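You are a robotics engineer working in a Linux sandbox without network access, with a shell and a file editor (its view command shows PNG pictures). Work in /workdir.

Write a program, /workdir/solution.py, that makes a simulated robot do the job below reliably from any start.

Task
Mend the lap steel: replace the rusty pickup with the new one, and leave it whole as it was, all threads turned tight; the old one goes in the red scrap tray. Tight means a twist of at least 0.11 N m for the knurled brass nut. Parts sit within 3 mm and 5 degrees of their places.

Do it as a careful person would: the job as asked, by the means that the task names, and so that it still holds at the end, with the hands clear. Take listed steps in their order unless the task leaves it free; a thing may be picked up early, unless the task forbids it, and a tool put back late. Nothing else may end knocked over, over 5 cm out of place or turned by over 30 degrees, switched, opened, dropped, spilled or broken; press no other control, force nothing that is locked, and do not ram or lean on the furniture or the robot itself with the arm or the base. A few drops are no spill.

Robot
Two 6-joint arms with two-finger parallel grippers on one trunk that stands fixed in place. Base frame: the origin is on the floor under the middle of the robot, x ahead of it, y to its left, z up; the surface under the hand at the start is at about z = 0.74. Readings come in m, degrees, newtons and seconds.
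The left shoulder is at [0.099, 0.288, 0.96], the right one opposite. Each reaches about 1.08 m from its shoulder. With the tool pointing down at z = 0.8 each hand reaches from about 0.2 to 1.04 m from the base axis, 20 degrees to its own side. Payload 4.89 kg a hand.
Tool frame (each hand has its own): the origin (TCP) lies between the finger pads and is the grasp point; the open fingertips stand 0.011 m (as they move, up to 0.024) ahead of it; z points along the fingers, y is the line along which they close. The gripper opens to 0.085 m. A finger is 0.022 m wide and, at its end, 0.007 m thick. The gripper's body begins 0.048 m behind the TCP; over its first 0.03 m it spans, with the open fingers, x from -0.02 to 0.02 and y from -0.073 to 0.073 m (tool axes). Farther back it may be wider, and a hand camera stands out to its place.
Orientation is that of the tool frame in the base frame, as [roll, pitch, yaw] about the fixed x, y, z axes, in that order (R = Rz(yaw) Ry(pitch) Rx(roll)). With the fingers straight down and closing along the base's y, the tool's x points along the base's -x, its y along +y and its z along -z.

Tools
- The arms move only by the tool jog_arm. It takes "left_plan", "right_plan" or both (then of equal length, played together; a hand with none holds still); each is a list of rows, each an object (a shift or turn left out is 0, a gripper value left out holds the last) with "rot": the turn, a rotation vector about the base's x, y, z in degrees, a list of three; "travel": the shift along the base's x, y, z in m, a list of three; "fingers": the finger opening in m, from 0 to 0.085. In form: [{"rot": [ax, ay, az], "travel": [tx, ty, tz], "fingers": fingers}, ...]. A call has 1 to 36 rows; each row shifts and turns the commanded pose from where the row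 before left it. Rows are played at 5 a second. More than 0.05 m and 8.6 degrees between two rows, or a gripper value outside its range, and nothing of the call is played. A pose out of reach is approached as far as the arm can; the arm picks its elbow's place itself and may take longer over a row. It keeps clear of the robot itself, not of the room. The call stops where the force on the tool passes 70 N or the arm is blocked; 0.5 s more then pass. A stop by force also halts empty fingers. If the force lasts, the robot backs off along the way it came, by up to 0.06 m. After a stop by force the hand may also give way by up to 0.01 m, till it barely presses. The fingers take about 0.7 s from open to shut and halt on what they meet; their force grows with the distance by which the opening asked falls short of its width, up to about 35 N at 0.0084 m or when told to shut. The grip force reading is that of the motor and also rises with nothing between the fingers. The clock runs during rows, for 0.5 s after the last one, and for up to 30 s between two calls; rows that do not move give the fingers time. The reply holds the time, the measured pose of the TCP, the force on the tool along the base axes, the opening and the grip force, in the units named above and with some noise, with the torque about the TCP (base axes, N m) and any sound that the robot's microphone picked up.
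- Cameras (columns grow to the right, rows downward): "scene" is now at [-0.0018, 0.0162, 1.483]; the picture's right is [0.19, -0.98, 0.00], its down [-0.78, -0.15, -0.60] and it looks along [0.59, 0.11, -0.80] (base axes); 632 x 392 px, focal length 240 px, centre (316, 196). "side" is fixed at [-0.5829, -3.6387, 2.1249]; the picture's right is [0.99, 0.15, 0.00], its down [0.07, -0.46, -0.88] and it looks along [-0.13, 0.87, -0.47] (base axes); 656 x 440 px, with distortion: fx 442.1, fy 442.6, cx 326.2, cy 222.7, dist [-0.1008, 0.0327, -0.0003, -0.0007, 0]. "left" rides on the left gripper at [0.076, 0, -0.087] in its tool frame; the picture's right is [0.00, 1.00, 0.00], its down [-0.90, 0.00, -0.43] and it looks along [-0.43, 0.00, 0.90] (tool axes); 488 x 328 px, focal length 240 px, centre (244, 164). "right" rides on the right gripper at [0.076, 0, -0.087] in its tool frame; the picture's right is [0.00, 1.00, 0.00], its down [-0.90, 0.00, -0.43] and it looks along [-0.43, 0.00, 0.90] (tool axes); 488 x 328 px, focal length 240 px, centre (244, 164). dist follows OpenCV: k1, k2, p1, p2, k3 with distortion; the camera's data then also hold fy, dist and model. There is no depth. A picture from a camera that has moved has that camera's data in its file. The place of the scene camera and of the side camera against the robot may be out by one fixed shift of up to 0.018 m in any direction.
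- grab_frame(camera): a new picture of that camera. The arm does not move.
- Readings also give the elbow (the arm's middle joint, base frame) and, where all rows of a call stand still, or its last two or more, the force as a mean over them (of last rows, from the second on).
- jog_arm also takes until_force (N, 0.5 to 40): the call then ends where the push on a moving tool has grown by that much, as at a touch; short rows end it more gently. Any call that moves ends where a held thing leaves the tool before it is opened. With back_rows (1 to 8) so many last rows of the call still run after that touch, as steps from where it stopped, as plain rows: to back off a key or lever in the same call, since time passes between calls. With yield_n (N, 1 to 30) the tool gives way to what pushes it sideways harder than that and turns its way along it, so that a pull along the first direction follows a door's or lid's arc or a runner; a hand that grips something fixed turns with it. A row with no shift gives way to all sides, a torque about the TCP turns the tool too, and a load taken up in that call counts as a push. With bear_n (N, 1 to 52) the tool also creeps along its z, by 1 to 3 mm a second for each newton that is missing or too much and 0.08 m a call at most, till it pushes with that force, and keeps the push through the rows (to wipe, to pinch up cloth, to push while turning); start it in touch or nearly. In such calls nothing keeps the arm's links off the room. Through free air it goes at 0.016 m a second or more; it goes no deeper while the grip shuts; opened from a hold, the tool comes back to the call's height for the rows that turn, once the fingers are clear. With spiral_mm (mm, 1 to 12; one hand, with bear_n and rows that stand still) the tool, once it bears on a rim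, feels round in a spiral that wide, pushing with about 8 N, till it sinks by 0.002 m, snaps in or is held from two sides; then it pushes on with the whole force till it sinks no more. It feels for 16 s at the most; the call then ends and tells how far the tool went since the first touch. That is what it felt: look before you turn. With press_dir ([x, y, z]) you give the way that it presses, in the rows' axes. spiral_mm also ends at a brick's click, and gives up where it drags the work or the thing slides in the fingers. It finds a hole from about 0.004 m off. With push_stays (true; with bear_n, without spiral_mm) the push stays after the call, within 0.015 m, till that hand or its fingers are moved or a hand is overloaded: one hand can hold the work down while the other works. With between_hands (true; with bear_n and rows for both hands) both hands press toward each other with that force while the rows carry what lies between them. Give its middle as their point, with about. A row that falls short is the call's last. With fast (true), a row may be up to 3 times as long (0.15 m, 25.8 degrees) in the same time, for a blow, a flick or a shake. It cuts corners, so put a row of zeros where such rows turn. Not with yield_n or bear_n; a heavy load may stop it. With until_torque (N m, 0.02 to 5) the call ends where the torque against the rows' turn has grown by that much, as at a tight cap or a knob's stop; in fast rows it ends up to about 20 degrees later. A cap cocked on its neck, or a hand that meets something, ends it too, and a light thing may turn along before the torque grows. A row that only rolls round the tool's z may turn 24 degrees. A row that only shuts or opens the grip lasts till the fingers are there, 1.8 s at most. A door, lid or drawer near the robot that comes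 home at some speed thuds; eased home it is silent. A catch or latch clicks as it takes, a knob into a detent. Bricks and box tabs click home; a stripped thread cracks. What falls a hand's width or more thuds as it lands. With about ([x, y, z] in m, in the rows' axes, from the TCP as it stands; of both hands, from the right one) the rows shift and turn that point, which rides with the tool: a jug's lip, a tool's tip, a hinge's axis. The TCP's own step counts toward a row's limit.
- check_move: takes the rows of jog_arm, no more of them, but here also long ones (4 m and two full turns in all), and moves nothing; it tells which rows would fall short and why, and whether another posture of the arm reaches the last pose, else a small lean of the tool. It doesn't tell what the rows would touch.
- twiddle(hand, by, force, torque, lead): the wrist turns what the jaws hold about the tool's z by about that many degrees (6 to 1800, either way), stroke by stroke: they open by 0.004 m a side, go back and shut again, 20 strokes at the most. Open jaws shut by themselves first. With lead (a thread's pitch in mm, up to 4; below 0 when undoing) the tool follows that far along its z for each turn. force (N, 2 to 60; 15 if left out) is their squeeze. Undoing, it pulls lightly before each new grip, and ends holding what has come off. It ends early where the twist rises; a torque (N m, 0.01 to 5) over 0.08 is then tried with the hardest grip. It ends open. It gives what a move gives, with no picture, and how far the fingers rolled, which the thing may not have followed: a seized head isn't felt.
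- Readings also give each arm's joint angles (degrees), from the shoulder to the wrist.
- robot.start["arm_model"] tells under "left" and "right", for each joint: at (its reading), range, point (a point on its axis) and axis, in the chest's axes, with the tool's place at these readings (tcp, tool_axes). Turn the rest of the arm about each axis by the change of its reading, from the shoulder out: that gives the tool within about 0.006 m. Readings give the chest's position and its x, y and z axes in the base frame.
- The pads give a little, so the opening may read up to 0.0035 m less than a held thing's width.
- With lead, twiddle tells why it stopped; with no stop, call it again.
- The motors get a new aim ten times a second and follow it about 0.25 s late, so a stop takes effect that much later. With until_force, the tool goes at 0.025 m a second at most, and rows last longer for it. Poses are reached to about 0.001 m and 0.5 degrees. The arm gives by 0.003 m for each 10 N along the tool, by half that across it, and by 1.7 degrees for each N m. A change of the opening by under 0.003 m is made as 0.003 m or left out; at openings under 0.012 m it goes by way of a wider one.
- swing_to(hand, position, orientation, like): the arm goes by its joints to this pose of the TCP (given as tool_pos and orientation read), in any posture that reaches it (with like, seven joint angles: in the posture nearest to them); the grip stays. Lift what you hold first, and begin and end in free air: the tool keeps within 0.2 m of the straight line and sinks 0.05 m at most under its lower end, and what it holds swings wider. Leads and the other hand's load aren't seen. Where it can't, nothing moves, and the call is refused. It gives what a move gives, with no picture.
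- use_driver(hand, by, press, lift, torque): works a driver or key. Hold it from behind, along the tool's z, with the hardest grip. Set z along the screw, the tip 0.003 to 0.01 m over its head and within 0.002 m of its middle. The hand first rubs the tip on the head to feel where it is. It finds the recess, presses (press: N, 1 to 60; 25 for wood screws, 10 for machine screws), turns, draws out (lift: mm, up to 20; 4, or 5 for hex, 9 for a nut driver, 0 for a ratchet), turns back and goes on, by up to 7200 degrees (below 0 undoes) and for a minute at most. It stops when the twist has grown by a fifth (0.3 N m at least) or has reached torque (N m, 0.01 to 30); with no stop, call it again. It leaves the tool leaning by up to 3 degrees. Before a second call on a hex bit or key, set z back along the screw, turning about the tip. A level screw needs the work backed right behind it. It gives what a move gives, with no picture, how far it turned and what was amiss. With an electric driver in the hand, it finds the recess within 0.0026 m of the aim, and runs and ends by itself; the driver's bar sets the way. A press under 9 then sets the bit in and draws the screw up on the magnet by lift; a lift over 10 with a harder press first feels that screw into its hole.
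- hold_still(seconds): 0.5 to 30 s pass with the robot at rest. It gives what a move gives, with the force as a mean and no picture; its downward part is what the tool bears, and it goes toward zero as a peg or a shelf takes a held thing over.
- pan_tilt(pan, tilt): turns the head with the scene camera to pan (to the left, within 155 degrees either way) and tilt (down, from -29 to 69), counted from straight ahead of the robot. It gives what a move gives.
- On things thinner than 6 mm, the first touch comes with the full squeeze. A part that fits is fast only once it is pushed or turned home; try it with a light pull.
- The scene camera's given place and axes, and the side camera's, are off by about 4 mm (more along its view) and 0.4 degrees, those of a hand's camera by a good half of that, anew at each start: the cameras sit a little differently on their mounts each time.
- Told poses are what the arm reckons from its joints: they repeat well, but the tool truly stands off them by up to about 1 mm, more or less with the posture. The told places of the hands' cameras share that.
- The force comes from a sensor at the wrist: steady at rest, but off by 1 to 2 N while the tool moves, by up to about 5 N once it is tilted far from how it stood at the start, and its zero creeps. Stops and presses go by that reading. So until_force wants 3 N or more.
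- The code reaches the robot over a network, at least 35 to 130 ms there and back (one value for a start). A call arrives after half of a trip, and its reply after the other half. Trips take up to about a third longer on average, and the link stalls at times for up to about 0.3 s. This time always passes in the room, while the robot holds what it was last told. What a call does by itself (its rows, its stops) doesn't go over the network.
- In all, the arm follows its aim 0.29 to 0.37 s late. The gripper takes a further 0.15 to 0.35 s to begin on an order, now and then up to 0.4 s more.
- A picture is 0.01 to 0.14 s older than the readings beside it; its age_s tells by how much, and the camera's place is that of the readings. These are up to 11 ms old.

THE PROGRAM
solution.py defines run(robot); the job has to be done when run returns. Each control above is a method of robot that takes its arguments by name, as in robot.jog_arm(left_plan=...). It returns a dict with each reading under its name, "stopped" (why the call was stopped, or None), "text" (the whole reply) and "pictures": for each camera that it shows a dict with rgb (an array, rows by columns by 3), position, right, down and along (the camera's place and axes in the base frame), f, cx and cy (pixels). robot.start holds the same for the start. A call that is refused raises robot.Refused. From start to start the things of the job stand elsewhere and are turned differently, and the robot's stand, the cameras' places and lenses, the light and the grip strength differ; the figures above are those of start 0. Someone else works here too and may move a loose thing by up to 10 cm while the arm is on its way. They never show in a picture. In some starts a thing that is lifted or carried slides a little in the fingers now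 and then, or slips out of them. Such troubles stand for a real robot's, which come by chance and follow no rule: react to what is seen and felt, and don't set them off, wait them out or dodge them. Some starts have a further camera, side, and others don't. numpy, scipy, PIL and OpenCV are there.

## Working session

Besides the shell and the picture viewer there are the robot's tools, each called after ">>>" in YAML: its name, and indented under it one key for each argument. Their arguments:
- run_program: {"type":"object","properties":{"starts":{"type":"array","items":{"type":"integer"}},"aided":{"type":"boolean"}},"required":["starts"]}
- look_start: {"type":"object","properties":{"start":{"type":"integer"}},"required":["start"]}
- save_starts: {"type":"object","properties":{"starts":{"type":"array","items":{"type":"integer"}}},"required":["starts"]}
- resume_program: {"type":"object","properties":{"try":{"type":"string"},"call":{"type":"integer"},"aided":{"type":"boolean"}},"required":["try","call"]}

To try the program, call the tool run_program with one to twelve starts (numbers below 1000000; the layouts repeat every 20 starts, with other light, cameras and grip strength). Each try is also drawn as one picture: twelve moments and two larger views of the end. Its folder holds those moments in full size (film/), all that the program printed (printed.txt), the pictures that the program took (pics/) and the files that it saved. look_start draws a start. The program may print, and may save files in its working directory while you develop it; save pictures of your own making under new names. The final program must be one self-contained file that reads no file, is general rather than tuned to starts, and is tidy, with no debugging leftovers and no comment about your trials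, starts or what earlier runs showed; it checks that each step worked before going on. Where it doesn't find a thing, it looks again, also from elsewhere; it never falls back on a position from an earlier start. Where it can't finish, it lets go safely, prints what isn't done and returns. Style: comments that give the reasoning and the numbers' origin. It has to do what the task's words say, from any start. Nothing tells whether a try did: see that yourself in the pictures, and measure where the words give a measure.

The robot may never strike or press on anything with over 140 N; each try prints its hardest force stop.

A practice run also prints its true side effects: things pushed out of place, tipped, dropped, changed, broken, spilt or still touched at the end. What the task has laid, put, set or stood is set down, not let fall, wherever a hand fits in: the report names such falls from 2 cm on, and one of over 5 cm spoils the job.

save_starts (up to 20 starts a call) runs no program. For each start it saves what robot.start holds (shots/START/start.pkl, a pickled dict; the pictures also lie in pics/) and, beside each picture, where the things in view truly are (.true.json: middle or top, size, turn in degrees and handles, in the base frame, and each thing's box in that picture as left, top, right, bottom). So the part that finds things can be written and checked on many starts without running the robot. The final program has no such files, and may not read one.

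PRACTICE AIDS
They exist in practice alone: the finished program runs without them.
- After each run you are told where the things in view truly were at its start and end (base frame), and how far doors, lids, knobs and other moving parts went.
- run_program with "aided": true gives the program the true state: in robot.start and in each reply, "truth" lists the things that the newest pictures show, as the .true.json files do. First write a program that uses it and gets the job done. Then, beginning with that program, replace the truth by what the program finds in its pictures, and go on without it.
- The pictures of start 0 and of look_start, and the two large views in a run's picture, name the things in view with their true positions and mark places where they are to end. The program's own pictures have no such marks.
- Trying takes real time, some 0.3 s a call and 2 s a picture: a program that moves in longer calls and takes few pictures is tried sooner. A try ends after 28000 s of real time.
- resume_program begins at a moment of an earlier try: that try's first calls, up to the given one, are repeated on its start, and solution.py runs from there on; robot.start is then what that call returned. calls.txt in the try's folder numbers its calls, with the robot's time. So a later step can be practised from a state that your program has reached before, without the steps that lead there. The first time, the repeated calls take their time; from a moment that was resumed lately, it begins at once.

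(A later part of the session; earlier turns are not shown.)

>>> run_program:
  starts: [90,91,92,93,94,95,96,97,98,99]

```text
start 90: the program ran to its end; ended at 764 s after 303 calls; force stops 0; side effects: none; picture: runs/041_start90/film.png
truly, at the start (base frame, m): new pickup middle [0.458, 0.172, 0.751], turned -174.0 degrees; hand rest middle [0.575, 0.05, 0.796], turned -90.0 degrees; knurled brass nut middle [0.517, 0.05, 0.806], turned -90.0 degrees; rusty pickup middle [0.575, 0.05, 0.777], turned -90.0 degrees; scrap top [0.591, 0.297, 0.744], turned 131.0 degrees; lap steel guitar middle [0.575, -0.161, 0.774], turned -90.0 degrees; red scrap tray middle [0.591, 0.297, 0.754], turned 131.0 degrees; leaflet middle [0.851, -0.062, 0.873], turned -93.0 degrees
truly, at the end (base frame, m): new pickup middle [0.574, 0.051, 0.777], turned -90.0 degrees; hand rest middle [0.574, 0.05, 0.796], turned -90.0 degrees; knurled brass nut middle [0.516, 0.05, 0.806], turned -111.0 degrees; rusty pickup middle [0.591, 0.297, 0.755], turned -48.0 degrees; scrap top [0.591, 0.297, 0.744], turned 131.0 degrees; lap steel guitar middle [0.574, -0.161, 0.774], turned -90.0 degrees; red scrap tray middle [0.591, 0.297, 0.754], turned 131.0 degrees; leaflet middle [0.851, -0.062, 0.873], turned -93.0 degrees; yellow plug middle [0.461, -0.701, 0.746], turned -90.0 degrees; yellow lead middle [0.33, -0.728, 0.743]; yellow plug middle [0.461, -0.755, 0.746], turned -90.0 degrees
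Setback in 'fit the new pickup': the new pickup slipped out of the fingers.
Setback in 'put the hand rest back': the hand rest is no longer where it was.
The nut took a twist of 0.30 N m.
The lap steel is mended, and the rusty pickup lies in the scrap tray.

start 91: the program ran to its end; ended at 692 s after 259 calls; force stops 0; side effects: none; picture: runs/041_start91/film.png
truly, at the start (base frame, m): new pickup middle [0.509, 0.262, 0.751], turned 118.0 degrees; hand rest middle [0.575, 0.05, 0.796], turned -90.0 degrees; knurled brass nut middle [0.517, 0.05, 0.806], turned -90.0 degrees; rusty pickup middle [0.575, 0.05, 0.777], turned -90.0 degrees; scrap top [0.655, 0.275, 0.744], turned -90.0 degrees; red scrap tray middle [0.655, 0.275, 0.754], turned -90.0 degrees; lap steel guitar middle [0.575, -0.161, 0.774], turned -90.0 degrees; leaflet middle [0.859, 0.035, 0.873], turned -88.0 degrees
truly, at the end (base frame, m): new pickup middle [0.574, 0.05, 0.777], turned 90.0 degrees; hand rest middle [0.573, 0.05, 0.796], turned -90.0 degrees; knurled brass nut middle [0.516, 0.05, 0.806], turned -108.0 degrees; rusty pickup middle [0.653, 0.275, 0.755], turned -90.0 degrees; scrap top [0.655, 0.275, 0.744], turned -90.0 degrees; lap steel guitar middle [0.574, -0.161, 0.774], turned -90.0 degrees; red scrap tray middle [0.655, 0.275, 0.754], turned -90.0 degrees; leaflet middle [0.859, 0.035, 0.873], turned -88.0 degrees; yellow plug middle [0.461, -0.701, 0.746], turned -90.0 degrees; yellow lead middle [0.33, -0.728, 0.743]; yellow plug middle [0.461, -0.755, 0.746], turned -90.0 degrees
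Setback in 'fit the new pickup': the new pickup is no longer where it was.
The nut took a twist of 0.22 N m.
The lap steel is mended, and the rusty pickup lies in the scrap tray.

start 92: the program ran to its end; ended at 644 s after 246 calls; force stops 0; side effects: none; picture: runs/041_start92/film.png
truly, at the start (base frame, m): new pickup middle [0.43, 0.158, 0.751], turned -63.0 degrees; hand rest middle [0.575, 0.05, 0.796], turned -90.0 degrees; knurled brass nut middle [0.517, 0.05, 0.806], turned -90.0 degrees; rusty pickup middle [0.575, 0.05, 0.777], turned -90.0 degrees; scrap top [0.655, 0.275, 0.744], turned -90.0 degrees; lap steel guitar middle [0.575, -0.161, 0.774], turned -90.0 degrees; red scrap tray middle [0.655, 0.275, 0.754], turned -90.0 degrees; leaflet middle [0.858, -0.121, 0.873], turned -89.0 degrees
truly, at the end (base frame, m): new pickup middle [0.573, 0.051, 0.777], turned -90.0 degrees; hand rest middle [0.572, 0.049, 0.796], turned -90.0 degrees; knurled brass nut middle [0.514, 0.05, 0.806], turned -109.0 degrees; rusty pickup middle [0.655, 0.274, 0.755], turned -93.0 degrees; scrap top [0.655, 0.275, 0.744], turned -90.0 degrees; lap steel guitar middle [0.573, -0.161, 0.774], turned -90.0 degrees; red scrap tray middle [0.655, 0.275, 0.754], turned -90.0 degrees; leaflet middle [0.858, -0.121, 0.873], turned -89.0 degrees; yellow plug middle [0.461, -0.701, 0.746], turned -90.0 degrees; yellow lead middle [0.33, -0.728, 0.743]; yellow plug middle [0.461, -0.755, 0.746], turned -90.0 degrees
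The nut took a twist of 0.20 N m.
The lap steel is mended, and the rusty pickup lies in the scrap tray.

start 93: the program ran to its end; ended at 648 s after 238 calls; force stops 0; side effects: none; picture: runs/041_start93/film.png
truly, at the start (base frame, m): new pickup middle [0.376, 0.308, 0.751], turned 139.0 degrees; hand rest middle [0.575, 0.15, 0.796], turned -90.0 degrees; knurled brass nut middle [0.517, 0.15, 0.806], turned -90.0 degrees; rusty pickup middle [0.575, 0.15, 0.777], turned -90.0 degrees; scrap top [0.655, 0.375, 0.744], turned -90.0 degrees; lap steel guitar middle [0.575, -0.061, 0.774], turned -90.0 degrees; red scrap tray middle [0.655, 0.375, 0.754], turned -90.0 degrees; leaflet middle [0.848, 0.152, 0.873], turned -91.0 degrees
truly, at the end (base frame, m): new pickup middle [0.574, 0.15, 0.777], turned 90.0 degrees; hand rest middle [0.574, 0.149, 0.796], turned -90.0 degrees; knurled brass nut middle [0.516, 0.15, 0.806], turned -133.0 degrees; rusty pickup middle [0.655, 0.376, 0.755], turned -93.0 degrees; scrap top [0.655, 0.375, 0.744], turned -90.0 degrees; lap steel guitar middle [0.574, -0.061, 0.774], turned -90.0 degrees; red scrap tray middle [0.655, 0.375, 0.754], turned -90.0 degrees; leaflet middle [0.848, 0.152, 0.873], turned -91.0 degrees; yellow plug middle [0.461, -0.601, 0.746], turned -90.0 degrees; yellow plug middle [0.461, -0.655, 0.746], turned -90.0 degrees; yellow lead middle [0.33, -0.628, 0.743]; red plug middle [0.461, -0.717, 0.746], turned -90.0 degrees
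The nut took a twist of 0.22 N m.
The lap steel is mended, and the rusty pickup lies in the scrap tray.

start 94: the program ran to its end; ended at 652 s after 239 calls; force stops 0; side effects: none; picture: runs/041_start94/film.png
truly, at the start (base frame, m): new pickup middle [0.503, 0.232, 0.751], turned -166.0 degrees; hand rest middle [0.575, 0.05, 0.796], turned -90.0 degrees; knurled brass nut middle [0.517, 0.05, 0.806], turned -90.0 degrees; rusty pickup middle [0.575, 0.05, 0.777], turned -90.0 degrees; scrap top [0.655, 0.275, 0.744], turned -90.0 degrees; lap steel guitar middle [0.575, -0.161, 0.774], turned -90.0 degrees; red scrap tray middle [0.655, 0.275, 0.754], turned -90.0 degrees; leaflet middle [0.867, 0.081, 0.873], turned -92.0 degrees
truly, at the end (base frame, m): new pickup middle [0.574, 0.05, 0.777], turned -90.0 degrees; hand rest middle [0.574, 0.05, 0.796], turned -90.0 degrees; knurled brass nut middle [0.516, 0.05, 0.806], turned -107.0 degrees; rusty pickup middle [0.655, 0.274, 0.755], turned -93.0 degrees; scrap top [0.655, 0.275, 0.744], turned -90.0 degrees; lap steel guitar middle [0.574, -0.161, 0.774], turned -90.0 degrees; red scrap tray middle [0.655, 0.275, 0.754], turned -90.0 degrees; leaflet middle [0.867, 0.081, 0.873], turned -92.0 degrees; yellow plug middle [0.461, -0.701, 0.746], turned -90.0 degrees; yellow lead middle [0.33, -0.728, 0.743]; yellow plug middle [0.461, -0.755, 0.746], turned -90.0 degrees
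The nut took a twist of 0.22 N m.
The lap steel is mended, and the rusty pickup lies in the scrap tray.

start 95: the program ran to its end; ended at 647 s after 240 calls; force stops 0; side effects: none; picture: runs/041_start95/film.png
truly, at the start (base frame, m): new pickup middle [0.392, 0.18, 0.751], turned -94.0 degrees; hand rest middle [0.575, 0.05, 0.796], turned -90.0 degrees; knurled brass nut middle [0.517, 0.05, 0.806], turned -90.0 degrees; rusty pickup middle [0.575, 0.05, 0.777], turned -90.0 degrees; scrap top [0.655, 0.275, 0.744], turned -90.0 degrees; leaflet middle [0.774, -0.082, 0.873], turned -92.0 degrees; red scrap tray middle [0.655, 0.275, 0.754], turned -90.0 degrees; lap steel guitar middle [0.575, -0.161, 0.774], turned -90.0 degrees
truly, at the end (base frame, m): new pickup middle [0.574, 0.049, 0.777], turned -90.0 degrees; hand rest middle [0.574, 0.049, 0.796], turned -90.0 degrees; knurled brass nut middle [0.516, 0.05, 0.806], turned -122.0 degrees; rusty pickup middle [0.655, 0.274, 0.755], turned -93.0 degrees; scrap top [0.655, 0.275, 0.744], turned -90.0 degrees; lap steel guitar middle [0.574, -0.161, 0.774], turned -90.0 degrees; leaflet middle [0.774, -0.082, 0.873], turned -92.0 degrees; red scrap tray middle [0.655, 0.275, 0.754], turned -90.0 degrees; yellow plug middle [0.461, -0.701, 0.746], turned -90.0 degrees; yellow lead middle [0.33, -0.728, 0.743]; yellow plug middle [0.461, -0.755, 0.746], turned -90.0 degrees
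The nut took a twist of 0.21 N m.
The lap steel is mended, and the rusty pickup lies in the scrap tray.

start 96: the program ran to its end; ended at 1215 s after 523 calls; force stops 0; side effects: none; picture: runs/041_start96/film.png
truly, at the start (base frame, m): new pickup middle [0.444, 0.244, 0.751], turned 144.0 degrees; hand rest middle [0.575, 0.05, 0.796], turned -90.0 degrees; knurled brass nut middle [0.517, 0.05, 0.806], turned -90.0 degrees; rusty pickup middle [0.575, 0.05, 0.777], turned -90.0 degrees; scrap top [0.655, 0.275, 0.744], turned -90.0 degrees; lap steel guitar middle [0.575, -0.161, 0.774], turned -90.0 degrees; red scrap tray middle [0.655, 0.275, 0.754], turned -90.0 degrees; leaflet middle [0.819, -0.039, 0.873], turned -93.0 degrees
truly, at the end (base frame, m): new pickup middle [0.574, 0.05, 0.777], turned -90.0 degrees; hand rest middle [0.574, 0.05, 0.796], turned -90.0 degrees; knurled brass nut middle [0.515, 0.05, 0.806], turned 12.0 degrees; rusty pickup middle [0.654, 0.274, 0.755], turned -93.0 degrees; scrap top [0.655, 0.275, 0.744], turned -90.0 degrees; lap steel guitar middle [0.574, -0.16, 0.774], turned -90.0 degrees; leaflet middle [0.819, -0.039, 0.873], turned -93.0 degrees; red scrap tray middle [0.655, 0.275, 0.754], turned -90.0 degrees; yellow plug middle [0.461, -0.701, 0.746], turned -90.0 degrees; yellow lead middle [0.33, -0.728, 0.743]; yellow plug middle [0.461, -0.755, 0.746], turned -90.0 degrees
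Setback in 'take the nut off': the brass nut slipped out of the fingers.
Setback in 'take the nut off': the brass nut is no longer where it was.
Setback in 'put the rusty pickup in the scrap tray': the rusty pickup slipped out of the fingers.
Setback in 'put the rusty pickup in the scrap tray': the rusty pickup slipped out of the fingers.
Setback in 'fit the new pickup': the new pickup slipped out of the fingers.
Setback in 'run the nut down': the nut slides down over the stud, so it is upside down.
Setback in 'run the nut down': the brass nut slipped out of the fingers.
Setback in 'run the nut down': the brass nut slipped out of the fingers.
Setback in 'run the nut down': the nut slides down over the stud, so it is upside down.
Setback in 'run the nut down': the brass nut slipped out of the fingers.
The nut took a twist of 0.26 N m.
The lap steel is mended, and the rusty pickup lies in the scrap tray.

start 97: the program ran to its end; ended at 695 s after 248 calls; force stops 0; side effects: none; picture: runs/041_start97/film.png
truly, at the start (base frame, m): new pickup middle [0.476, 0.273, 0.751], turned -22.0 degrees; hand rest middle [0.575, 0.05, 0.796], turned -90.0 degrees; knurled brass nut middle [0.517, 0.05, 0.806], turned -90.0 degrees; rusty pickup middle [0.575, 0.05, 0.777], turned -90.0 degrees; scrap top [0.655, 0.275, 0.744], turned -90.0 degrees; leaflet middle [0.823, -0.135, 0.873], turned -90.0 degrees; red scrap tray middle [0.655, 0.275, 0.754], turned -90.0 degrees; lap steel guitar middle [0.575, -0.161, 0.774], turned -90.0 degrees
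truly, at the end (base frame, m): new pickup middle [0.574, 0.05, 0.777], turned -91.0 degrees; hand rest middle [0.574, 0.049, 0.796], turned -90.0 degrees; knurled brass nut middle [0.516, 0.05, 0.806], turned -109.0 degrees; rusty pickup middle [0.656, 0.275, 0.755], turned -90.0 degrees; scrap top [0.655, 0.275, 0.744], turned -90.0 degrees; lap steel guitar middle [0.574, -0.161, 0.774], turned -90.0 degrees; red scrap tray middle [0.655, 0.275, 0.754], turned -90.0 degrees; leaflet middle [0.823, -0.135, 0.873], turned -90.0 degrees; yellow plug middle [0.461, -0.701, 0.746], turned -90.0 degrees; yellow lead middle [0.33, -0.728, 0.743]; yellow plug middle [0.461, -0.755, 0.746], turned -90.0 degrees
The nut took a twist of 0.24 N m.
The lap steel is mended, and the rusty pickup lies in the scrap tray.

start 98: the program ran to its end; ended at 647 s after 244 calls; force stops 0; side effects: none; picture: runs/041_start98/film.png
truly, at the start (base frame, m): new pickup middle [0.547, 0.256, 0.751], turned -62.0 degrees; hand rest middle [0.675, 0.05, 0.796], turned -90.0 degrees; knurled brass nut middle [0.617, 0.05, 0.806], turned -90.0 degrees; rusty pickup middle [0.675, 0.05, 0.777], turned -90.0 degrees; scrap top [0.755, 0.275, 0.744], turned -90.0 degrees; lap steel guitar middle [0.675, -0.161, 0.774], turned -90.0 degrees; red scrap tray middle [0.755, 0.275, 0.754], turned -90.0 degrees
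truly, at the end (base frame, m): new pickup middle [0.674, 0.05, 0.777], turned -90.0 degrees; hand rest middle [0.674, 0.05, 0.796], turned -91.0 degrees; knurled brass nut middle [0.616, 0.05, 0.806], turned -104.0 degrees; rusty pickup middle [0.753, 0.276, 0.755], turned -90.0 degrees; scrap top [0.755, 0.275, 0.744], turned -90.0 degrees; lap steel guitar middle [0.674, -0.161, 0.774], turned -90.0 degrees; red scrap tray middle [0.755, 0.275, 0.754], turned -90.0 degrees; leaflet middle [0.973, -0.125, 0.873], turned -90.0 degrees; yellow lead middle [0.43, -0.728, 0.743]; yellow plug middle [0.561, -0.701, 0.746], turned -90.0 degrees
The nut took a twist of 0.23 N m.
The lap steel is mended, and the rusty pickup lies in the scrap tray.

start 99: the program ran to its end; ended at 705 s after 262 calls; force stops 0; side effects: none; picture: runs/041_start99/film.png
truly, at the start (base frame, m): new pickup middle [0.32, 0.037, 0.751], turned 61.0 degrees; hand rest middle [0.575, 0.1, 0.796], turned -90.0 degrees; knurled brass nut middle [0.517, 0.1, 0.806], turned -90.0 degrees; rusty pickup middle [0.575, 0.1, 0.777], turned -90.0 degrees; scrap top [0.655, 0.325, 0.744], turned -90.0 degrees; lap steel guitar middle [0.575, -0.111, 0.774], turned -90.0 degrees; red scrap tray middle [0.655, 0.325, 0.754], turned -90.0 degrees; leaflet middle [0.867, 0.021, 0.873], turned -93.0 degrees
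truly, at the end (base frame, m): new pickup middle [0.574, 0.1, 0.777], turned 90.0 degrees; hand rest middle [0.574, 0.1, 0.796], turned -90.0 degrees; knurled brass nut middle [0.516, 0.1, 0.806], turned -112.0 degrees; rusty pickup middle [0.654, 0.325, 0.755], turned -90.0 degrees; scrap top [0.655, 0.325, 0.744], turned -90.0 degrees; lap steel guitar middle [0.574, -0.111, 0.774], turned -90.0 degrees; red scrap tray middle [0.655, 0.325, 0.754], turned -90.0 degrees; leaflet middle [0.867, 0.021, 0.873], turned -93.0 degrees; yellow plug middle [0.461, -0.651, 0.746], turned -90.0 degrees; yellow lead middle [0.33, -0.678, 0.743]; yellow plug middle [0.461, -0.705, 0.746], turned -90.0 degrees
Setback in 'fit the new pickup': the new pickup slipped out of the fingers.
The nut took a twist of 0.27 N m.
The lap steel is mended, and the rusty pickup lies in the scrap tray.
```

View /workdir/runs/040_start83/film.png

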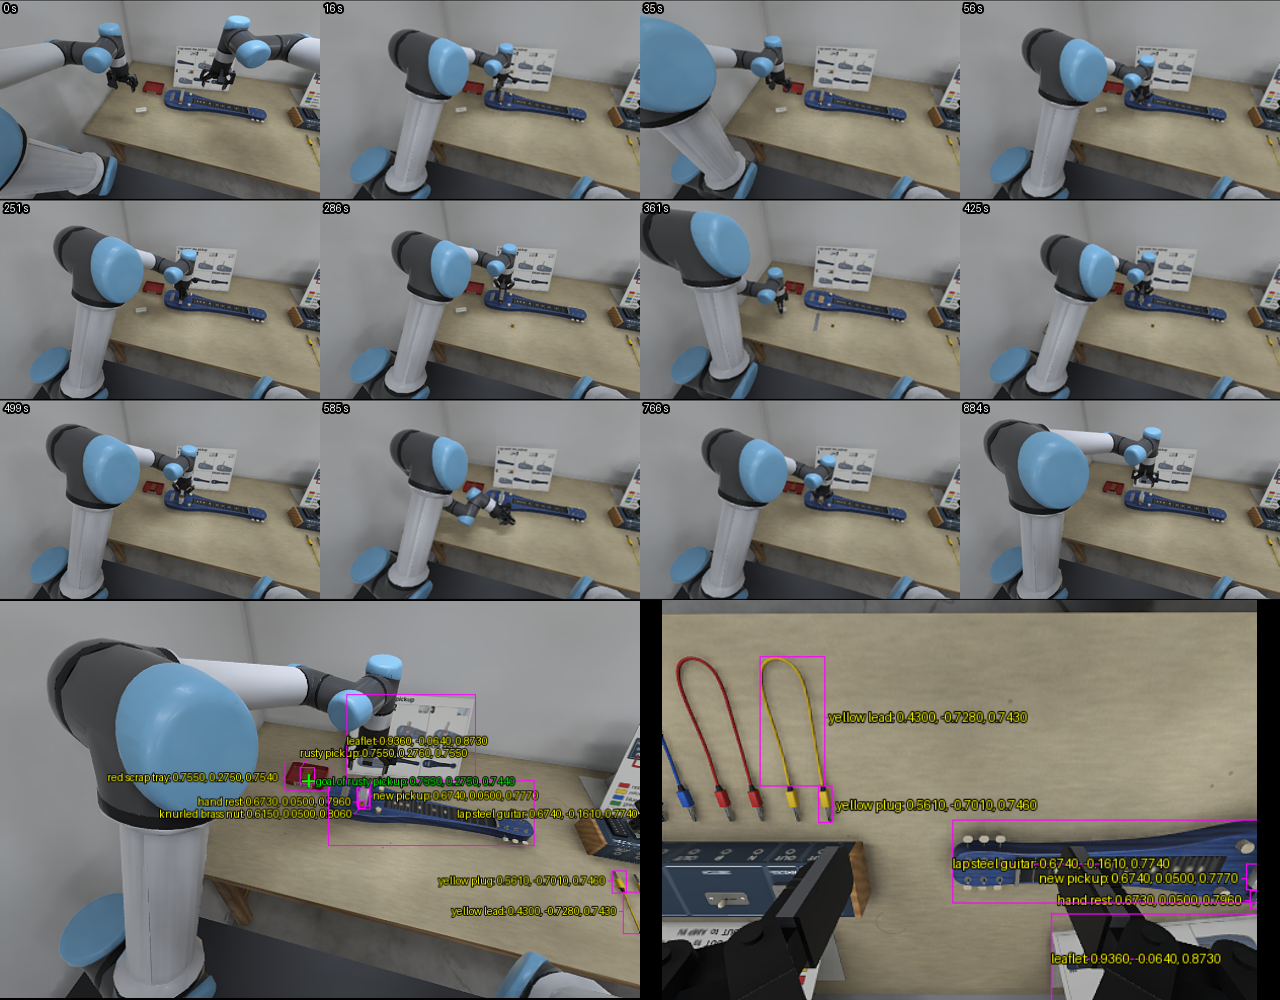

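View /workdir/runs/041_start96/film.png

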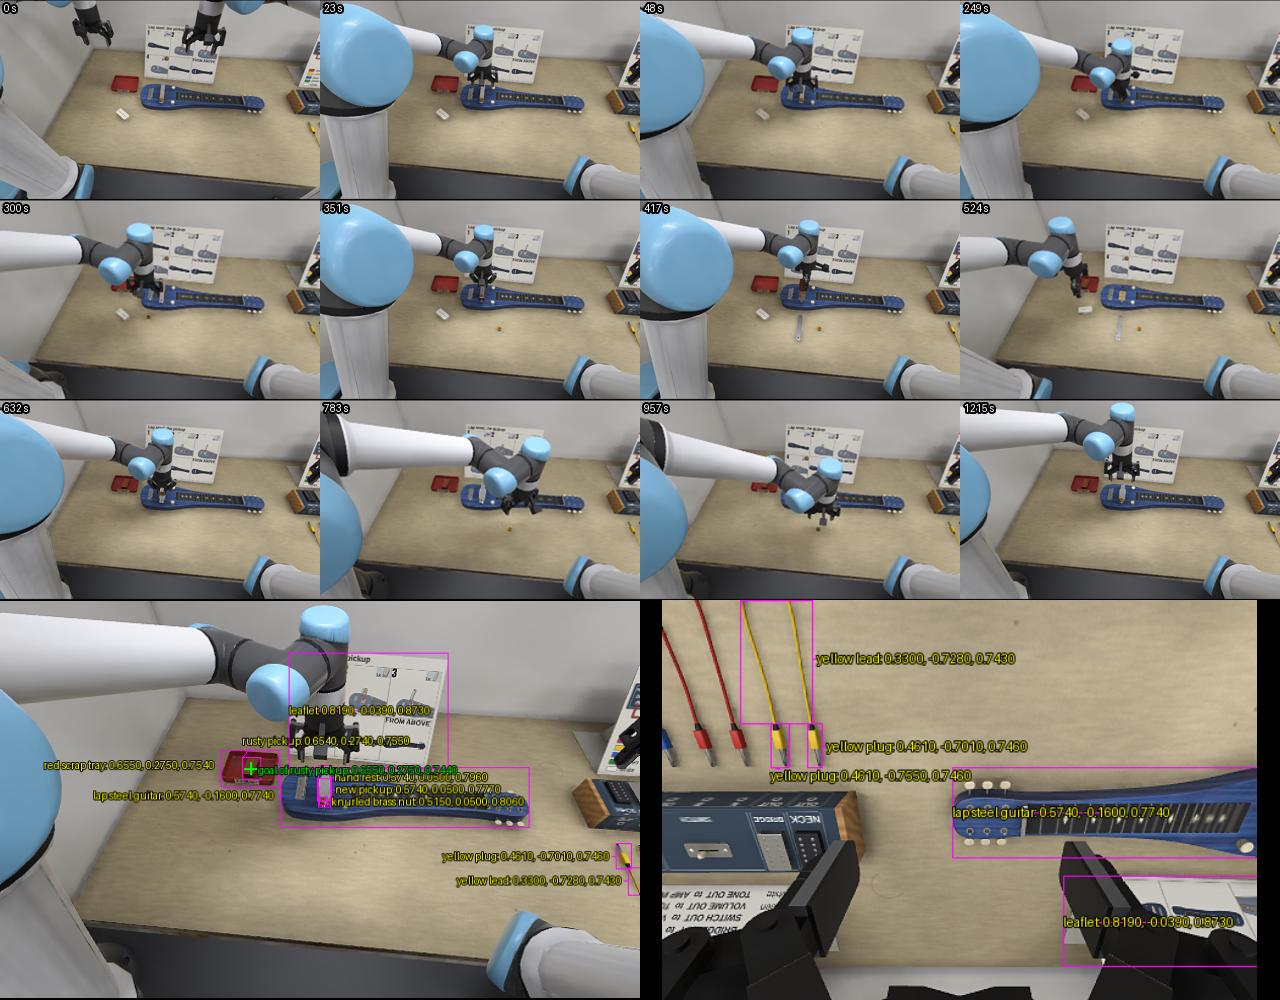

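```bash
cd /workdir/runs/041_start96 && ls . film; ls pics | grep png | wc -l; head -c 1500 calls.txt; echo; grep -n -i -E "left the|leaves|thud|slip" calls.txt | cut -c1-220 | head -30; cd /workdir; grep -n "slipped out\|upside down" solution.py
```

```text
.:
calls.txt
film
film.png
pics
printed.txt
solution.py

film:
00_0s.png
01_23s.png
02_48s.png
03_249s.png
04_300s.png
05_351s.png
06_417s.png
07_524s.png
08_632s.png
09_783s.png
10_957s.png
11_1215s.png
118
1 1.6 s jog_arm
2 4.6 s jog_arm
3 4.7 s grab_frame
4 7.5 s jog_arm
5 9.5 s jog_arm
6 9.6 s grab_frame
7 12.8 s jog_arm
8 14.6 s jog_arm
9 14.7 s grab_frame
10 19.5 s jog_arm
11 19.6 s grab_frame
12 22.3 s jog_arm
13 22.4 s grab_frame
14 22.7 s grab_frame
15 24.4 s jog_arm
16 26.3 s jog_arm
17 26.4 s grab_frame
18 26.7 s grab_frame
19 30.1 s jog_arm
20 31.2 s jog_arm
21 31.3 s grab_frame
22 34.3 s jog_arm
23 34.4 s grab_frame
24 37.2 s jog_arm
25 37.3 s grab_frame
26 42.8 s jog_arm
27 44.3 s jog_arm
28 44.4 s grab_frame
29 45.8 s jog_arm
30 46.9 s jog_arm
31 47.0 s grab_frame
32 48.1 s jog_arm
33 49.2 s jog_arm
34 51.0 s jog_arm
35 51.1 s grab_frame
36 52.1 s jog_arm
37 53.1 s jog_arm
38 54.0 s jog_arm
39 56.2 s jog_arm
40 124.2 s twiddle
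41 187.7 s twiddle
42 249.2 s twiddle
43 250.2 s jog_arm
44 251.9 s jog_arm
45 252.9 s jog_arm
46 252.9 s grab_frame
47 255.0 s jog_arm
48 256.6 s hold_still
49 257.8 s jog_arm
50 262.7 s jog_arm
51 262.8 s grab_frame
52 265.8 s jog_arm
53 265.9 s grab_frame
54 268.9 s jog_arm
55 268.9 s grab_frame
56 273.8 s jog_arm
57 275.3 s jog_arm
58 279.4 s jog_arm
59 279.6 s grab_frame
60 281.0 s jog_arm
61 283.3 s jog_arm
62 283.4 s grab_frame
63 284.6 s jog_arm
64 289.0 s jog_arm
65 289.1 s grab_frame
66 292.0 s jog_arm
67 292.1 s grab_frame
68 295.1 s jog_arm
69 295.2 s grab_frame
70 300.2 s jog_arm
71 301.8 s jog_arm
72 306.1 s jog_arm
73 306.2 s grab_frame
74 307.2 s jog_arm
75 308.2 s jog_arm
76 309.2 s jog_arm
77 311.3 s jog_arm
78 312.9 s jog_a
1079:            raise Setback(f"the {part.name} slipped out of the fingers")
1370:            raise Setback("the nut slides down over the stud, so it is upside down")
```

```bash
cd /workdir && sed -n 1040,1410p solution.py
```

```text
            self.note(GUITAR, guitar)
        return share >= 0.8

    def watch_guitar(self):
        """Measure the guitar afresh from over its pocket: it lies loose, and work on it can shift it."""
        for height in (CARRY, SURVEY, CARRY):
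            self.go_over(place_of(self.bench), height, yaw_of(self.bench))
            view = self.look()
            if self.spot(GUITAR, view) and height == CARRY:
                return view
        raise GiveUp("the lap steel is out of sight")

    def is_seated(self, part):
        """Whether the part shows at its seat, within 2.5 mm and 4 degrees (the task allows 3 and 5)."""
        view = self.watch_guitar()
        seat = self.seat_of(part)
        if part is NUT:     # from over the pocket the camera looks straight down on it and can't tell its height
            self.go_over(place_of(seat), CARRY, yaw_of(seat))
            view = self.look()
        guesses = [raised(seat, lift) for lift in (0, 0.004, 0.008)]
        pose = best_fit(view, part, guesses, ON_STUD if part is NUT else LEVEL)
        seated = (self.note(part, pose) and norm(place_of(pose) - place_of(seat)) < 0.0025
                  and norm(turn_between(seat, pose)) < 4)
        (self.mounted if seated else self.astray).add(part)
        return seated

    def is_scrapped(self, part):
        self.find_tray()
        return self.in_tray(self.find(part))

    # ----- holding

    def check_held(self):
        # The pads give by up to 3.5 mm; any narrower than that over its thinnest side and the part is gone.
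        if self.held and (self.arm.lost_load or self.arm.opening < self.held.height - 0.004):
            part, self.held = self.held, None
            self.places[part] = self.arm.pose @ self.grip       # the search begins under the hand
            self.astray.add(part)
            self.arm.wait(1)
            raise Setback(f"the {part.name} slipped out of the fingers")

    def watch_held(self, view):
        """Measure how the part sits in the fingers now. Returns whether it could be made out."""
        guesses = [raised(view.tool @ self.grip, -slide) for slide in (0, 0.003, 0.006, -0.003)]
        pose = best_fit(view.unmasked(), self.held, guesses, GRIPPED)
        if pose is not None:
            self.grip = inv(view.tool) @ pose
        return pose is not None

    def grasp_of(self, part):
        failed = [] if part in self.mounted else self.tried     # a mounted part only comes off straight
        return best_grasp(part, self.places[part], self.relief(but=part), failed)

    def pick(self, part):
        """Take the part upright and across its middle."""
        grasp = self.get_ready(part)
        # Look again from just over it: it may have been moved while the hand was on its way.
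        yaw = yaw_of(grasp.tool)
        self.go_over(place_of(grasp.tool), CARRY, yaw)
        self.ease_to(hand_down(place_of(self.places[part]) + [0, 0, part.hold + 0.025], yaw), grasp.opening)
        if not self.follow(part, self.look()):
            raise Setback(f"the {part.name} is no longer where it was")
        if part.period:     # a long part's yaw is known but for a half turn: keep the hand's side
            yaw += wrapped(yaw_of(self.places[part]) - yaw, 180)
        self.arm.move_exactly(hand_down(place_of(self.places[part]) + [0, 0, part.hold + 0.025], yaw))
        self.ease_to(raised(self.arm.pose, -0.025))
        if part is NUT and norm((place_of(self.arm.pose) - place_of(self.seat_of(NUT)))[:2]) < 0.003:
            self.unscrew()
        # The pads will centre and square it.
        self.places[part] = self.arm.pose @ inv(hand_down((0, 0, part.hold)))
        self.take_hold(part, grasp.opening)
        if abs(self.arm.opening - part.width + MM) > 0.0025:
            self.astray.add(part)
            raise Setback(f"the {part.name} sits askew in the fingers")

    def take_hold(self, part, opening):
        # Shutting on nothing from wide open would swing the fingertips into the table, so feel for the part first.
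        for aim in (0.058, 0) if opening > 0.07 else (0,):
            self.arm.grip(aim)
            if self.arm.opening < max(aim + 0.002, part.height - 0.004):
                self.arm.grip(opening)
                raise Setback(f"the fingers missed the {part.name}")
        self.held, self.grip = part, inv(self.arm.pose) @ self.places[part]
        self.mounted.discard(part)
        # Lift slowly at first, and let go of a part that binds: at 12 N it would take the guitar up with it.
        start = self.arm.pose
        binds = self.arm.move(raised(start, 0.016), step=0.004, until_force=6)
        self.check_held()
        if binds:
            self.arm.move(start, step=0.004)
            self.held = None
            self.arm.grip(opening)
            raise Setback(f"the {part.name} doesn't come free")
        self.tried = []

    def release(self, pose):
        part, self.held = self.held, None
        self.places[part] = pose
        self.arm.grip(part.width + 0.012)
        self.arm.move(raised(self.arm.pose, 0.025), step=0.01)

    def lower_to(self, goal, hover):
        """Bring the held part to hover over a pose and let it down till it bears.

        Returns how far over that pose it then stands.
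        """
        self.ease_to(raised(goal, hover) @ inv(self.grip))
        self.watch_held(self.look())
        self.arm.move_exactly(raised(goal, hover) @ inv(self.grip))
        self.check_held()
        touched = self.arm.touch_down(hover + 0.006)
        self.check_held()
        if not touched:
            raise Setback(f"nothing bears the {self.held.name} there")
        return self.height_over(goal)

    def height_over(self, goal):
        """How far the held part's higher end stands over a pose."""
        self.watch_held(self.look())
        ends = [(s * self.held.length / 2, 0, 0) for s in (-1, 1)]
        return apply(inv(goal) @ self.arm.pose @ self.grip, ends)[:, 2].max()

    # ----- putting down

    def free_spot(self, part):
        """A bare piece of table in front of the guitar, with room for the fingers all round."""
        view, relief = self.overview(), self.relief(but=part)
        x, y = np.meshgrid(np.linspace(-1, 1, 31) * (part.length / 2 + 0.02), np.linspace(-0.05, 0.05, 21))
        patch = np.c_[x.ravel(), y.ravel(), np.zeros(x.size)]

        def merit(spot):
            pixels = view.pixels(apply(inv(view.camera) @ spot, patch))
            bare = np.mean(view.has_colour(view.sample(pixels[None])[0], WOOD) & view.shows(pixels))
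            return min(bare, 0.9) + 5 * min(relief.room_round(place_of(spot)), 0.085)

        # The first of those that are good enough wins; the one straight in front is kept for the long rest.
        row = (0, -0.1, 0.1, -0.2, -0.3) if part is REST else (-0.1, 0.1, -0.2, 0, -0.3)
        spot = max((self.bench @ frame((-0.18, y, 0)) for y in row), key=merit)
        if merit(spot) < 1:
            raise Setback("no bare table in sight")
        return spot

    def park(self, part):
        self.rise(CARRY)
        spot = self.free_spot(part)
        self.go_over(place_of(spot), CARRY, yaw_of(spot))
        self.watch_held(self.look())
        if self.lower_to(spot, 0.012) > 0.006:
            raise Setback("something lies in the way on the table")
        self.release(spot)

    def scrap(self, part):
        self.go_over(place_of(self.places[TRAY]), CARRY, yaw_of(self.bench))
        view = self.look()
        self.watch_held(view)
        tray = self.places[TRAY] if self.spot(TRAY, view) else self.find_tray()
        floor = frame((*tray[:2, 3], self.table + TRAY_FLOOR), yaw=wrapped(yaw_of(tray), 90))
        self.go_over(place_of(floor), CARRY, yaw_of(floor))
        if self.lower_to(floor, TRAY.height + 0.005) > 0.006:
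            raise Setback("the pickup came down on the tray's rim")
        self.release(floor)
        if not self.is_scrapped(part):
            raise Setback("the pickup isn't in the tray")

    def seat(self, part):
        """Put the pickup into its pocket, or the rest onto its two posts."""
        self.watch_held(self.watch_guitar())
        seat = self.seat_of(part)
        # A part that misses stands at least 5 mm high, on the pocket's rim or on a post. Only then is it
        # felt in: the spiral would drag the whole guitar along by a part that is home already.
        if self.lower_to(seat, 0.017) > 0.004:
            self.arm.jog([{}] * 5, bear_n=5, spiral_mm=3)
            self.check_held()
            if self.height_over(seat) > 0.004:
                raise Setback(f"the {part.name} didn't go home")
        self.release(seat)
        if not self.is_seated(part):
            raise Setback(f"the {part.name} doesn't sit in its place")

    # ----- parts that have tumbled or lie hemmed in

    def get_ready(self, part):
        """See that the part lies upright, with room for the fingers beside its middle. Returns that grasp."""
        for _ in range(TRIES):
            if self.held:
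                self.lay_out(part)
            pose, grasp = self.find(part), self.grasp_of(part)
            self.tried.append(grasp)
            if tilt_of(pose) < 6 and grasp.plain and grasp.depth > 0.006:
                self.astray.discard(part)
                return grasp
            self.astray.add(part)
            if grasp.depth < 0.002:
                self.drag_clear(part)
            elif tilt_of(pose) > 160 and self.has_room(part, place_of(pose)):
                self.turn_over(part)
            else:
                self.reach_for(grasp.tool, grasp.opening)
                self.take_hold(part, grasp.opening)
        raise GiveUp(f"the {part.name} won't lie upright")

    def has_room(self, part, place):
        """Whether the hand can lean over there: in front of the guitar, and 0.43 m from the wall on the left."""
        x, y, _ = apply(inv(self.bench), place)
        return x < 0 and y < 0.12 and self.relief(but=part).room_round(place) > max(0.06, part.length / 2 + 0.01)

    def reach_for(self, tool, opening):
        self.go_over(place_of(tool), CARRY, yaw_of(tool))
        self.ease_to(raised(tool, 0.035), opening)
        self.arm.move_exactly(raised(tool, 0.035))
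        self.ease_to(raised(self.arm.pose, -0.035))

    def drag_clear(self, part):
        """Slide a hemmed-in part to where the fingers fit beside it, with the shut fingertips on its top."""
        pose, relief = self.places[part], self.relief(but=part)
        points = apply(pose @ part.middle, part.shell[:, POINT])

        def way_to(yaw):
            return apply(frame(yaw=yaw), (0.025, 0, 0))

        def merit(yaw):
            return sum(best_grasp(part, frame(shift) @ pose, relief, []).depth - relief.buries(points + shift + MM * UP)
                       for shift in np.outer((0.4, 0.7, 1), way_to(yaw)))

        yaw = max(range(0, 360, 30), key=merit)
        # The fingers stand 7 mm toward the free side, clear of what hems it in.
        over_top = (*(points.mean(0) + 0.3 * way_to(yaw))[:2], points[:, 2].max() + 0.004)
        self.reach_for(tips_at(over_top, wrapped(yaw, 180), 0, 0), 0)
        self.arm.touch_down(0.015)
        self.arm.move(frame(way_to(yaw)) @ self.arm.pose, step=0.002, bear_n=4)

    def lay_out(self, part):
        """Put a part that is held anyhow on the bare table, tipped toward lying flat."""
        place = place_of(self.arm.pose)
        if not self.has_room(part, place):
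            self.rise(CARRY + 0.02)     # it may hang lower than a part that is held level
            place = place_of(self.free_spot(part))
            self.go_over(place, CARRY + 0.02, yaw_of(self.arm.pose))
        in_hand = hand_down((0, 0, 0)) @ self.grip
        yaw = yaw_of(self.bench) - wrapped(heading_of(in_hand), 180)
        # From its side, a part falls flat once it is tipped by 32 degrees. Past 42 the gripper's
        # knuckles would come down to the table, and past a lean of -25 the camera.
        face = in_hand[:3, 2] * (1 if tilt_of(in_hand) < 115 else -1)
        roll, lean, _ = Rotation.align_vectors(UP, face)[0].as_rotvec(degrees=True)
        self.let_down(part, place, hand_down((0, 0, 0), yaw, np.clip(lean, -25, 42), np.clip(roll, -42, 42)))

    def let_down(self, part, place, hand):
        """Turn the hand like this, set the part on the table and draw the fingers out along their length."""
        points = apply(hand @ self.grip @ part.middle, part.shell[:, POINT])
        tool = frame((*(place - points.mean(0))[:2], self.table - points[:, 2].min())) @ hand
        self.rise(0.075)
        self.arm.move(raised(tool, 0.045), step=0.01, until_force=8)
        self.check_held()
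        self.arm.set_down(self.table)
        self.held, self.places[part] = None, tool @ self.grip
        self.arm.move(hand_down((*place[:2], self.table + CARRY), yaw_of(hand)))

    def turn_over(self, part):
        """Take a part that lies on its back with the hand leaning one way, and lean it the other way.

        That leaves a pickup or the nut on its side. The rest is too long for that: stood on end,
        it goes to the other hand, which does the second quarter of the turn.
        """
        middle = self.places[part] @ part.middle
        across_ends = part.length < WIDE
        span = part.length if across_ends else part.width
        yaw = wrapped(heading_of(middle) + 90 * across_ends, 180) if part.period else yaw_of(self.bench)
        # At a lean of 20 degrees a fingertip's lower corner is 4 mm under its middle.
        tips = frame((*middle[:2, 3], self.table + 0.006), yaw=yaw) @ frame((0 if across_ends else -0.018, 0, 0))
        opening = min(span + 0.014, WIDE)
        self.reach_for(tips_at(place_of(tips), yaw, -20, span), opening)
        self.take_hold(part, opening)
        if across_ends:
            self.let_down(part, place_of(middle), hand_down((0, 0, 0), yaw_of(self.bench) + 90, 55))
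        else:
            self.hand_over(part, place_of(middle))

    def hand_over(self, part, place):
        # The hands meet midway between the shoulders, just high enough for the wrists to clear the
        # table. They lean 70 degrees each, and their 22 mm pads lie 36 mm apart along the rest.
        meeting = np.array([place[0], -0.03, self.table + 0.14])
        giving = tips_at(meeting + [0, -0.003, 0.036], 90, 70, part.width) @ frame((0, 0, -0.006))
        taking = tips_at(meeting, -90, 70, part.width)
        self.go_over(meeting, 0.18, 90)
        self.arm.move_exactly(giving)
        self.check_held()
        try:
            self.helper.move(hand_down(meeting + [0, -0.2, 0.05], -90), fingers=part.width + 0.02)
            self.helper.move_exactly(taking @ frame((0, 0, -0.04)))
            self.helper.move(taking, step=0.004, until_force=6)
            self.helper.grip(0)
            if abs(self.helper.opening - part.width) > 0.004:
                self.helper.let_go()
                raise Setback(f"the right hand missed the {part.name}")
            self.held, self.places[part] = None, frame(place)
            self.arm.let_go()
            self.arm.move(self.arm.pose @ frame((0, 0, -0.1)))
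            self.go_over(apply(self.bench, (0, 0.25, 0)), SURVEY, yaw_of(self.bench))
            self.helper.move(tips_at((*meeting[:2], self.table + CARRY), -90, -20, part.width), step=0.02)
            for height in (CARRY, 0.025):
                over_place = (place[0] + 0.018, place[1], self.table + height)
                self.helper.move(tips_at(over_place, 0, -20, part.width), step=0.02)
            self.helper.set_down(self.table)
        finally:
            self.stand_helper_aside()

    # ----- the nut

    def unscrew(self):
        """Six turns of thread; a call does about two and a half, and ends holding the nut once it is off."""
        for _ in range(6):
            self.arm.twiddle(by=-1800, force=25, torque=0.4, lead=-PITCH)
            if self.arm.opening < NUT.width + 0.002:
                return
        raise Setback("the nut didn't come off")

    def screw_on(self, part):
        self.watch_held(self.watch_guitar())
        seat = self.seat_of(part)
        self.go_over(place_of(seat), CARRY, yaw_of(seat))
        self.lower_to(seat, STUD_TOP + 0.009)
        # Half a turn under a light push starts the thread; it has taken if it withstands a pull.
        self.arm.jog([{"rot": [0, 0, -20]}] * 9, bear_n=3)
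        self.check_held()
        sunk = seat[2, 3] + STUD_TOP - (self.arm.pose @ self.grip)[2, 3]
        holds = self.arm.move(raised(self.arm.pose, 0.005), step=0.5 * MM, until_force=5)
        self.check_held()
        if not holds and sunk > 0.0025:     # its two faces look alike, but only one takes the thread
            self.grip = self.grip @ frame((0, 0, part.height), roll=180)
            self.astray.add(part)
            raise Setback("the nut slides down over the stud, so it is upside down")
        if not holds:
            raise Setback("the nut didn't take the thread")
        self.held, self.places[part] = None, raised(seat, STUD_TOP)
        self.regrip_nut(STUD_TOP, 0)
        if not any(self.arm.twiddle(by=1800, force=15, torque=0.08, lead=PITCH) for _ in range(5)):
            raise Setback("the nut turns without getting firm")
        if not self.is_seated(part):
            raise Setback("the nut is firm before it is down")

    def regrip_nut(self, height, yaw):
        """Stand the open fingers round the nut, on the stud's axis."""
        self.arm.grip(NUT.width + 0.014)
        grasp = hand_down(place_of(self.seat_of(NUT)) + [0, 0, height + NUT.hold], yaw_of(self.bench) + yaw)
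        self.arm.move(raised(self.arm.pose, grasp[2, 3] + 0.015 - self.arm.pose[2, 3]), step=0.01)
        self.arm.move_exactly(raised(grasp, 0.015))
        self.ease_to(raised(self.arm.pose, -0.015))

    def tighten(self):
        """Turn on in small steps, reading the twist after each: it grows by 0.015 N m a degree."""
        self.go_over(place_of(self.seat_of(NUT)), CARRY, yaw_of(self.bench))
        self.regrip_nut(0, 30)
        zero = self.arm.twist
        self.arm.grip(0)
        readings, narrowest, twist = [0], self.arm.opening, 0
        for _ in range(30):
            self.arm.jog([{"rot": [0, 0, -3]}])
            readings.append(self.arm.twist - zero)
            twist = max(twist, np.mean(readings[-2:]))      # never on the strength of one reading
            narrowest = min(narrowest, self.arm.opening)
            slipping = self.arm.opening > narrowest + 0.3 * MM      # the pads ride up over the knurl
            if twist > TWIST_AIM or (slipping and twist > 1.8 * TIGHT):
                break
        self.arm.grip(NUT.width + 0.014)
        if twist < 1.3 * TIGHT:
            raise Setback(f"the nut took a twist of only {twist:.2f} N m")
        print(f"The nut took a twist of {twist:.2f} N m.")

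    # ----- the steps

    def bring(self, part, put_down):
```

```bash
cd /workdir && cat build.sh; cat dev/seg.sh; ls dev; awk '$2>430 && $2<790' runs/040_start83/calls.txt | tr '\n' ';' | sed 's/ s jog_arm/j/g; s/ s grab_frame/G/g'; echo; ls runs/040_start83/pics | grep png | tr '\n' ' '
```

```text
#!/bin/sh
cd /workdir; cat src/[0a-f]_*.py > solution.py
[ "$1" = dbg ] && cat dev/debug.py $2 >> solution.py
python -c "import solution"; rm -rf __pycache__; wc -l solution.py
#!/bin/sh
sed -n "/^#$2 /,/^#$3 /p" /workdir/runs/$1/out.txt | grep -v ' look$' | sed 's/ jog_arm//; s/ t=[0-9.]*//; s/ J=\[[^]]*\]//; s/ T=\[[^]]*\]//; s/until_force/uf/' | grep -v '^>> grasp_of' | cut -c1-170
R.pkl
aided.py
ba.pkl
ba.py
ba2.pkl
ba2.py
ba3.py
ba4.py
base.py
cal.pkl
chk1.py
data.py
debug.py
drops.pkl
e1.py
exp_drag.py
exp_drop.py
exp_finger.py
exp_flip.py
exp_giveup.py
exp_hand.py
exp_rest.py
exp_torture.py
final_candidate.py
lib.py
mont.py
o2.py
ortho0.py
p.py
rep.py
seg.sh
slides.py
src_v1
sub.py
t1.py
t2.py
t3.py
t4.py
t5.py
t6.py
t_fing.py
t_grasp.py
t_search.py
t_tray.py
tort.py
v.py
v22.py
vis0.py
171 430.3j;172 430.4G;173 431.6j;174 433.5j;175 433.6G;176 434.6j;177 435.5j;178 439.6j;179 439.6G;180 440.6j;181 441.5j;182 442.4j;183 444.5j;184 445.8j;185 447.5j;186 448.8j;187 450.3 s hold_still;188 451.4j;189 454.1j;190 454.2G;191 456.9j;192 456.9G;193 459.6j;194 459.7G;195 464.4j;196 465.9j;197 470.0j;198 470.1G;199 471.0j;200 471.9j;201 472.8j;202 474.9j;203 476.2j;204 477.9j;205 479.0j;206 482.1j;207 482.2G;208 484.1j;209 485.9j;210 486.0G;211 486.9j;212 487.8j;213 488.7j;214 492.1j;215 492.1G;216 494.6j;217 497.6j;218 498.7j;219 498.7G;220 501.1j;221 506.4j;222 514.3j;223 517.5j;224 519.0j;225 520.5j;226 521.6j;227 522.7j;228 525.6j;229 525.6G;230 528.6j;231 528.6G;232 531.5j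;233 531.6G;234 536.3j;235 537.8j;236 541.5j;237 542.4j;238 544.9j;239 546.2j;240 547.9j;241 548.8j;242 549.3j;243 550.9 s hold_still;244 552.2j;245 555.5j;246 555.5G;247 558.5j;248 558.5G;249 561.4j;250 561.5G;251 566.4j;252 567.9j;253 571.4j;254 572.2j;255 573.1j;256 574.0j;257 576.5j;258 577.9j;259 579.5j;260 580.5j;261 585.4j;262 593.3j;263 596.5j;264 597.8j;265 599.1j;266 601.2j;267 602.3j;268 607.4j;269 607.5G;270 610.4j;271 610.4G;272 613.1j;273 613.2G;274 617.9j;275 619.4j;276 622.7j;277 623.6j;278 626.1j;279 627.4j;280 629.1j;281 630.0j;282 631.9j;283 639.8j;284 642.9j;285 644.2j;286 645.5j;287 647.4j;288 648.5j;289 651.4j;290 651.4G;291 654.4j;292 654.4G;293 657.3j;294 657.4G;295 662.4j;296 663.9j;297 668.1j;298 668.2G;299 669.1j;300 670.0j;301 670.9j;302 673.0j;303 674.3j;304 676.0j;305 677.1j;306 680.0j;307 680.1G;308 681.8j;309 683.3j;310 683.4G;311 684.3j;312 687.4j;313 687.4G;314 690.0j;315 692.1j;316 693.4j;317 694.5j;318 699.8j;319 701.3j;320 766.3 s twiddle;
000_left.png 000_right.png 000_scene.png 000_side.png 003_scene.png 008_left.png 012_left.png 014_left.png 017_left.png 018_scene.png 021_left.png 022_scene.png 025_left.png 028_left.png 030_left.png 034_left.png 037_left.png 042_left.png 057_scene.png 059_left.png 061_left.png 066_left.png 071_left.png 074_left.png 078_left.png 086_scene.png 088_left.png 090_left.png 095_left.png 101_left.png 104_left.png 108_left.png 118_left.png 121_left.png 127_left.png 132_left.png 135_left.png 137_left.png 141_left.png 149_left.png 151_left.png 155_left.png 161_left.png 164_left.png 168_left.png 176_left.png 178_left.png 183_left.png 186_left.png 191_left.png 194_left.png 198_left.png 210_left.png 212_left.png 214_left.png 218_left.png 228_left.png 231_left.png 236_left.png 241_scene.png 252_left.png 254_left.png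 256_left.png 270_left.png 272_left.png 274_left.png 294_left.png 296_left.png 298_left.png 317_left.png 319_left.png 321_left.png 325_left.png 334_left.png 337_left.png 341_left.png 355_left.png 357_left.png 375_left.png 378_left.png 381_left.png 383_left.png 385_left.png 
```

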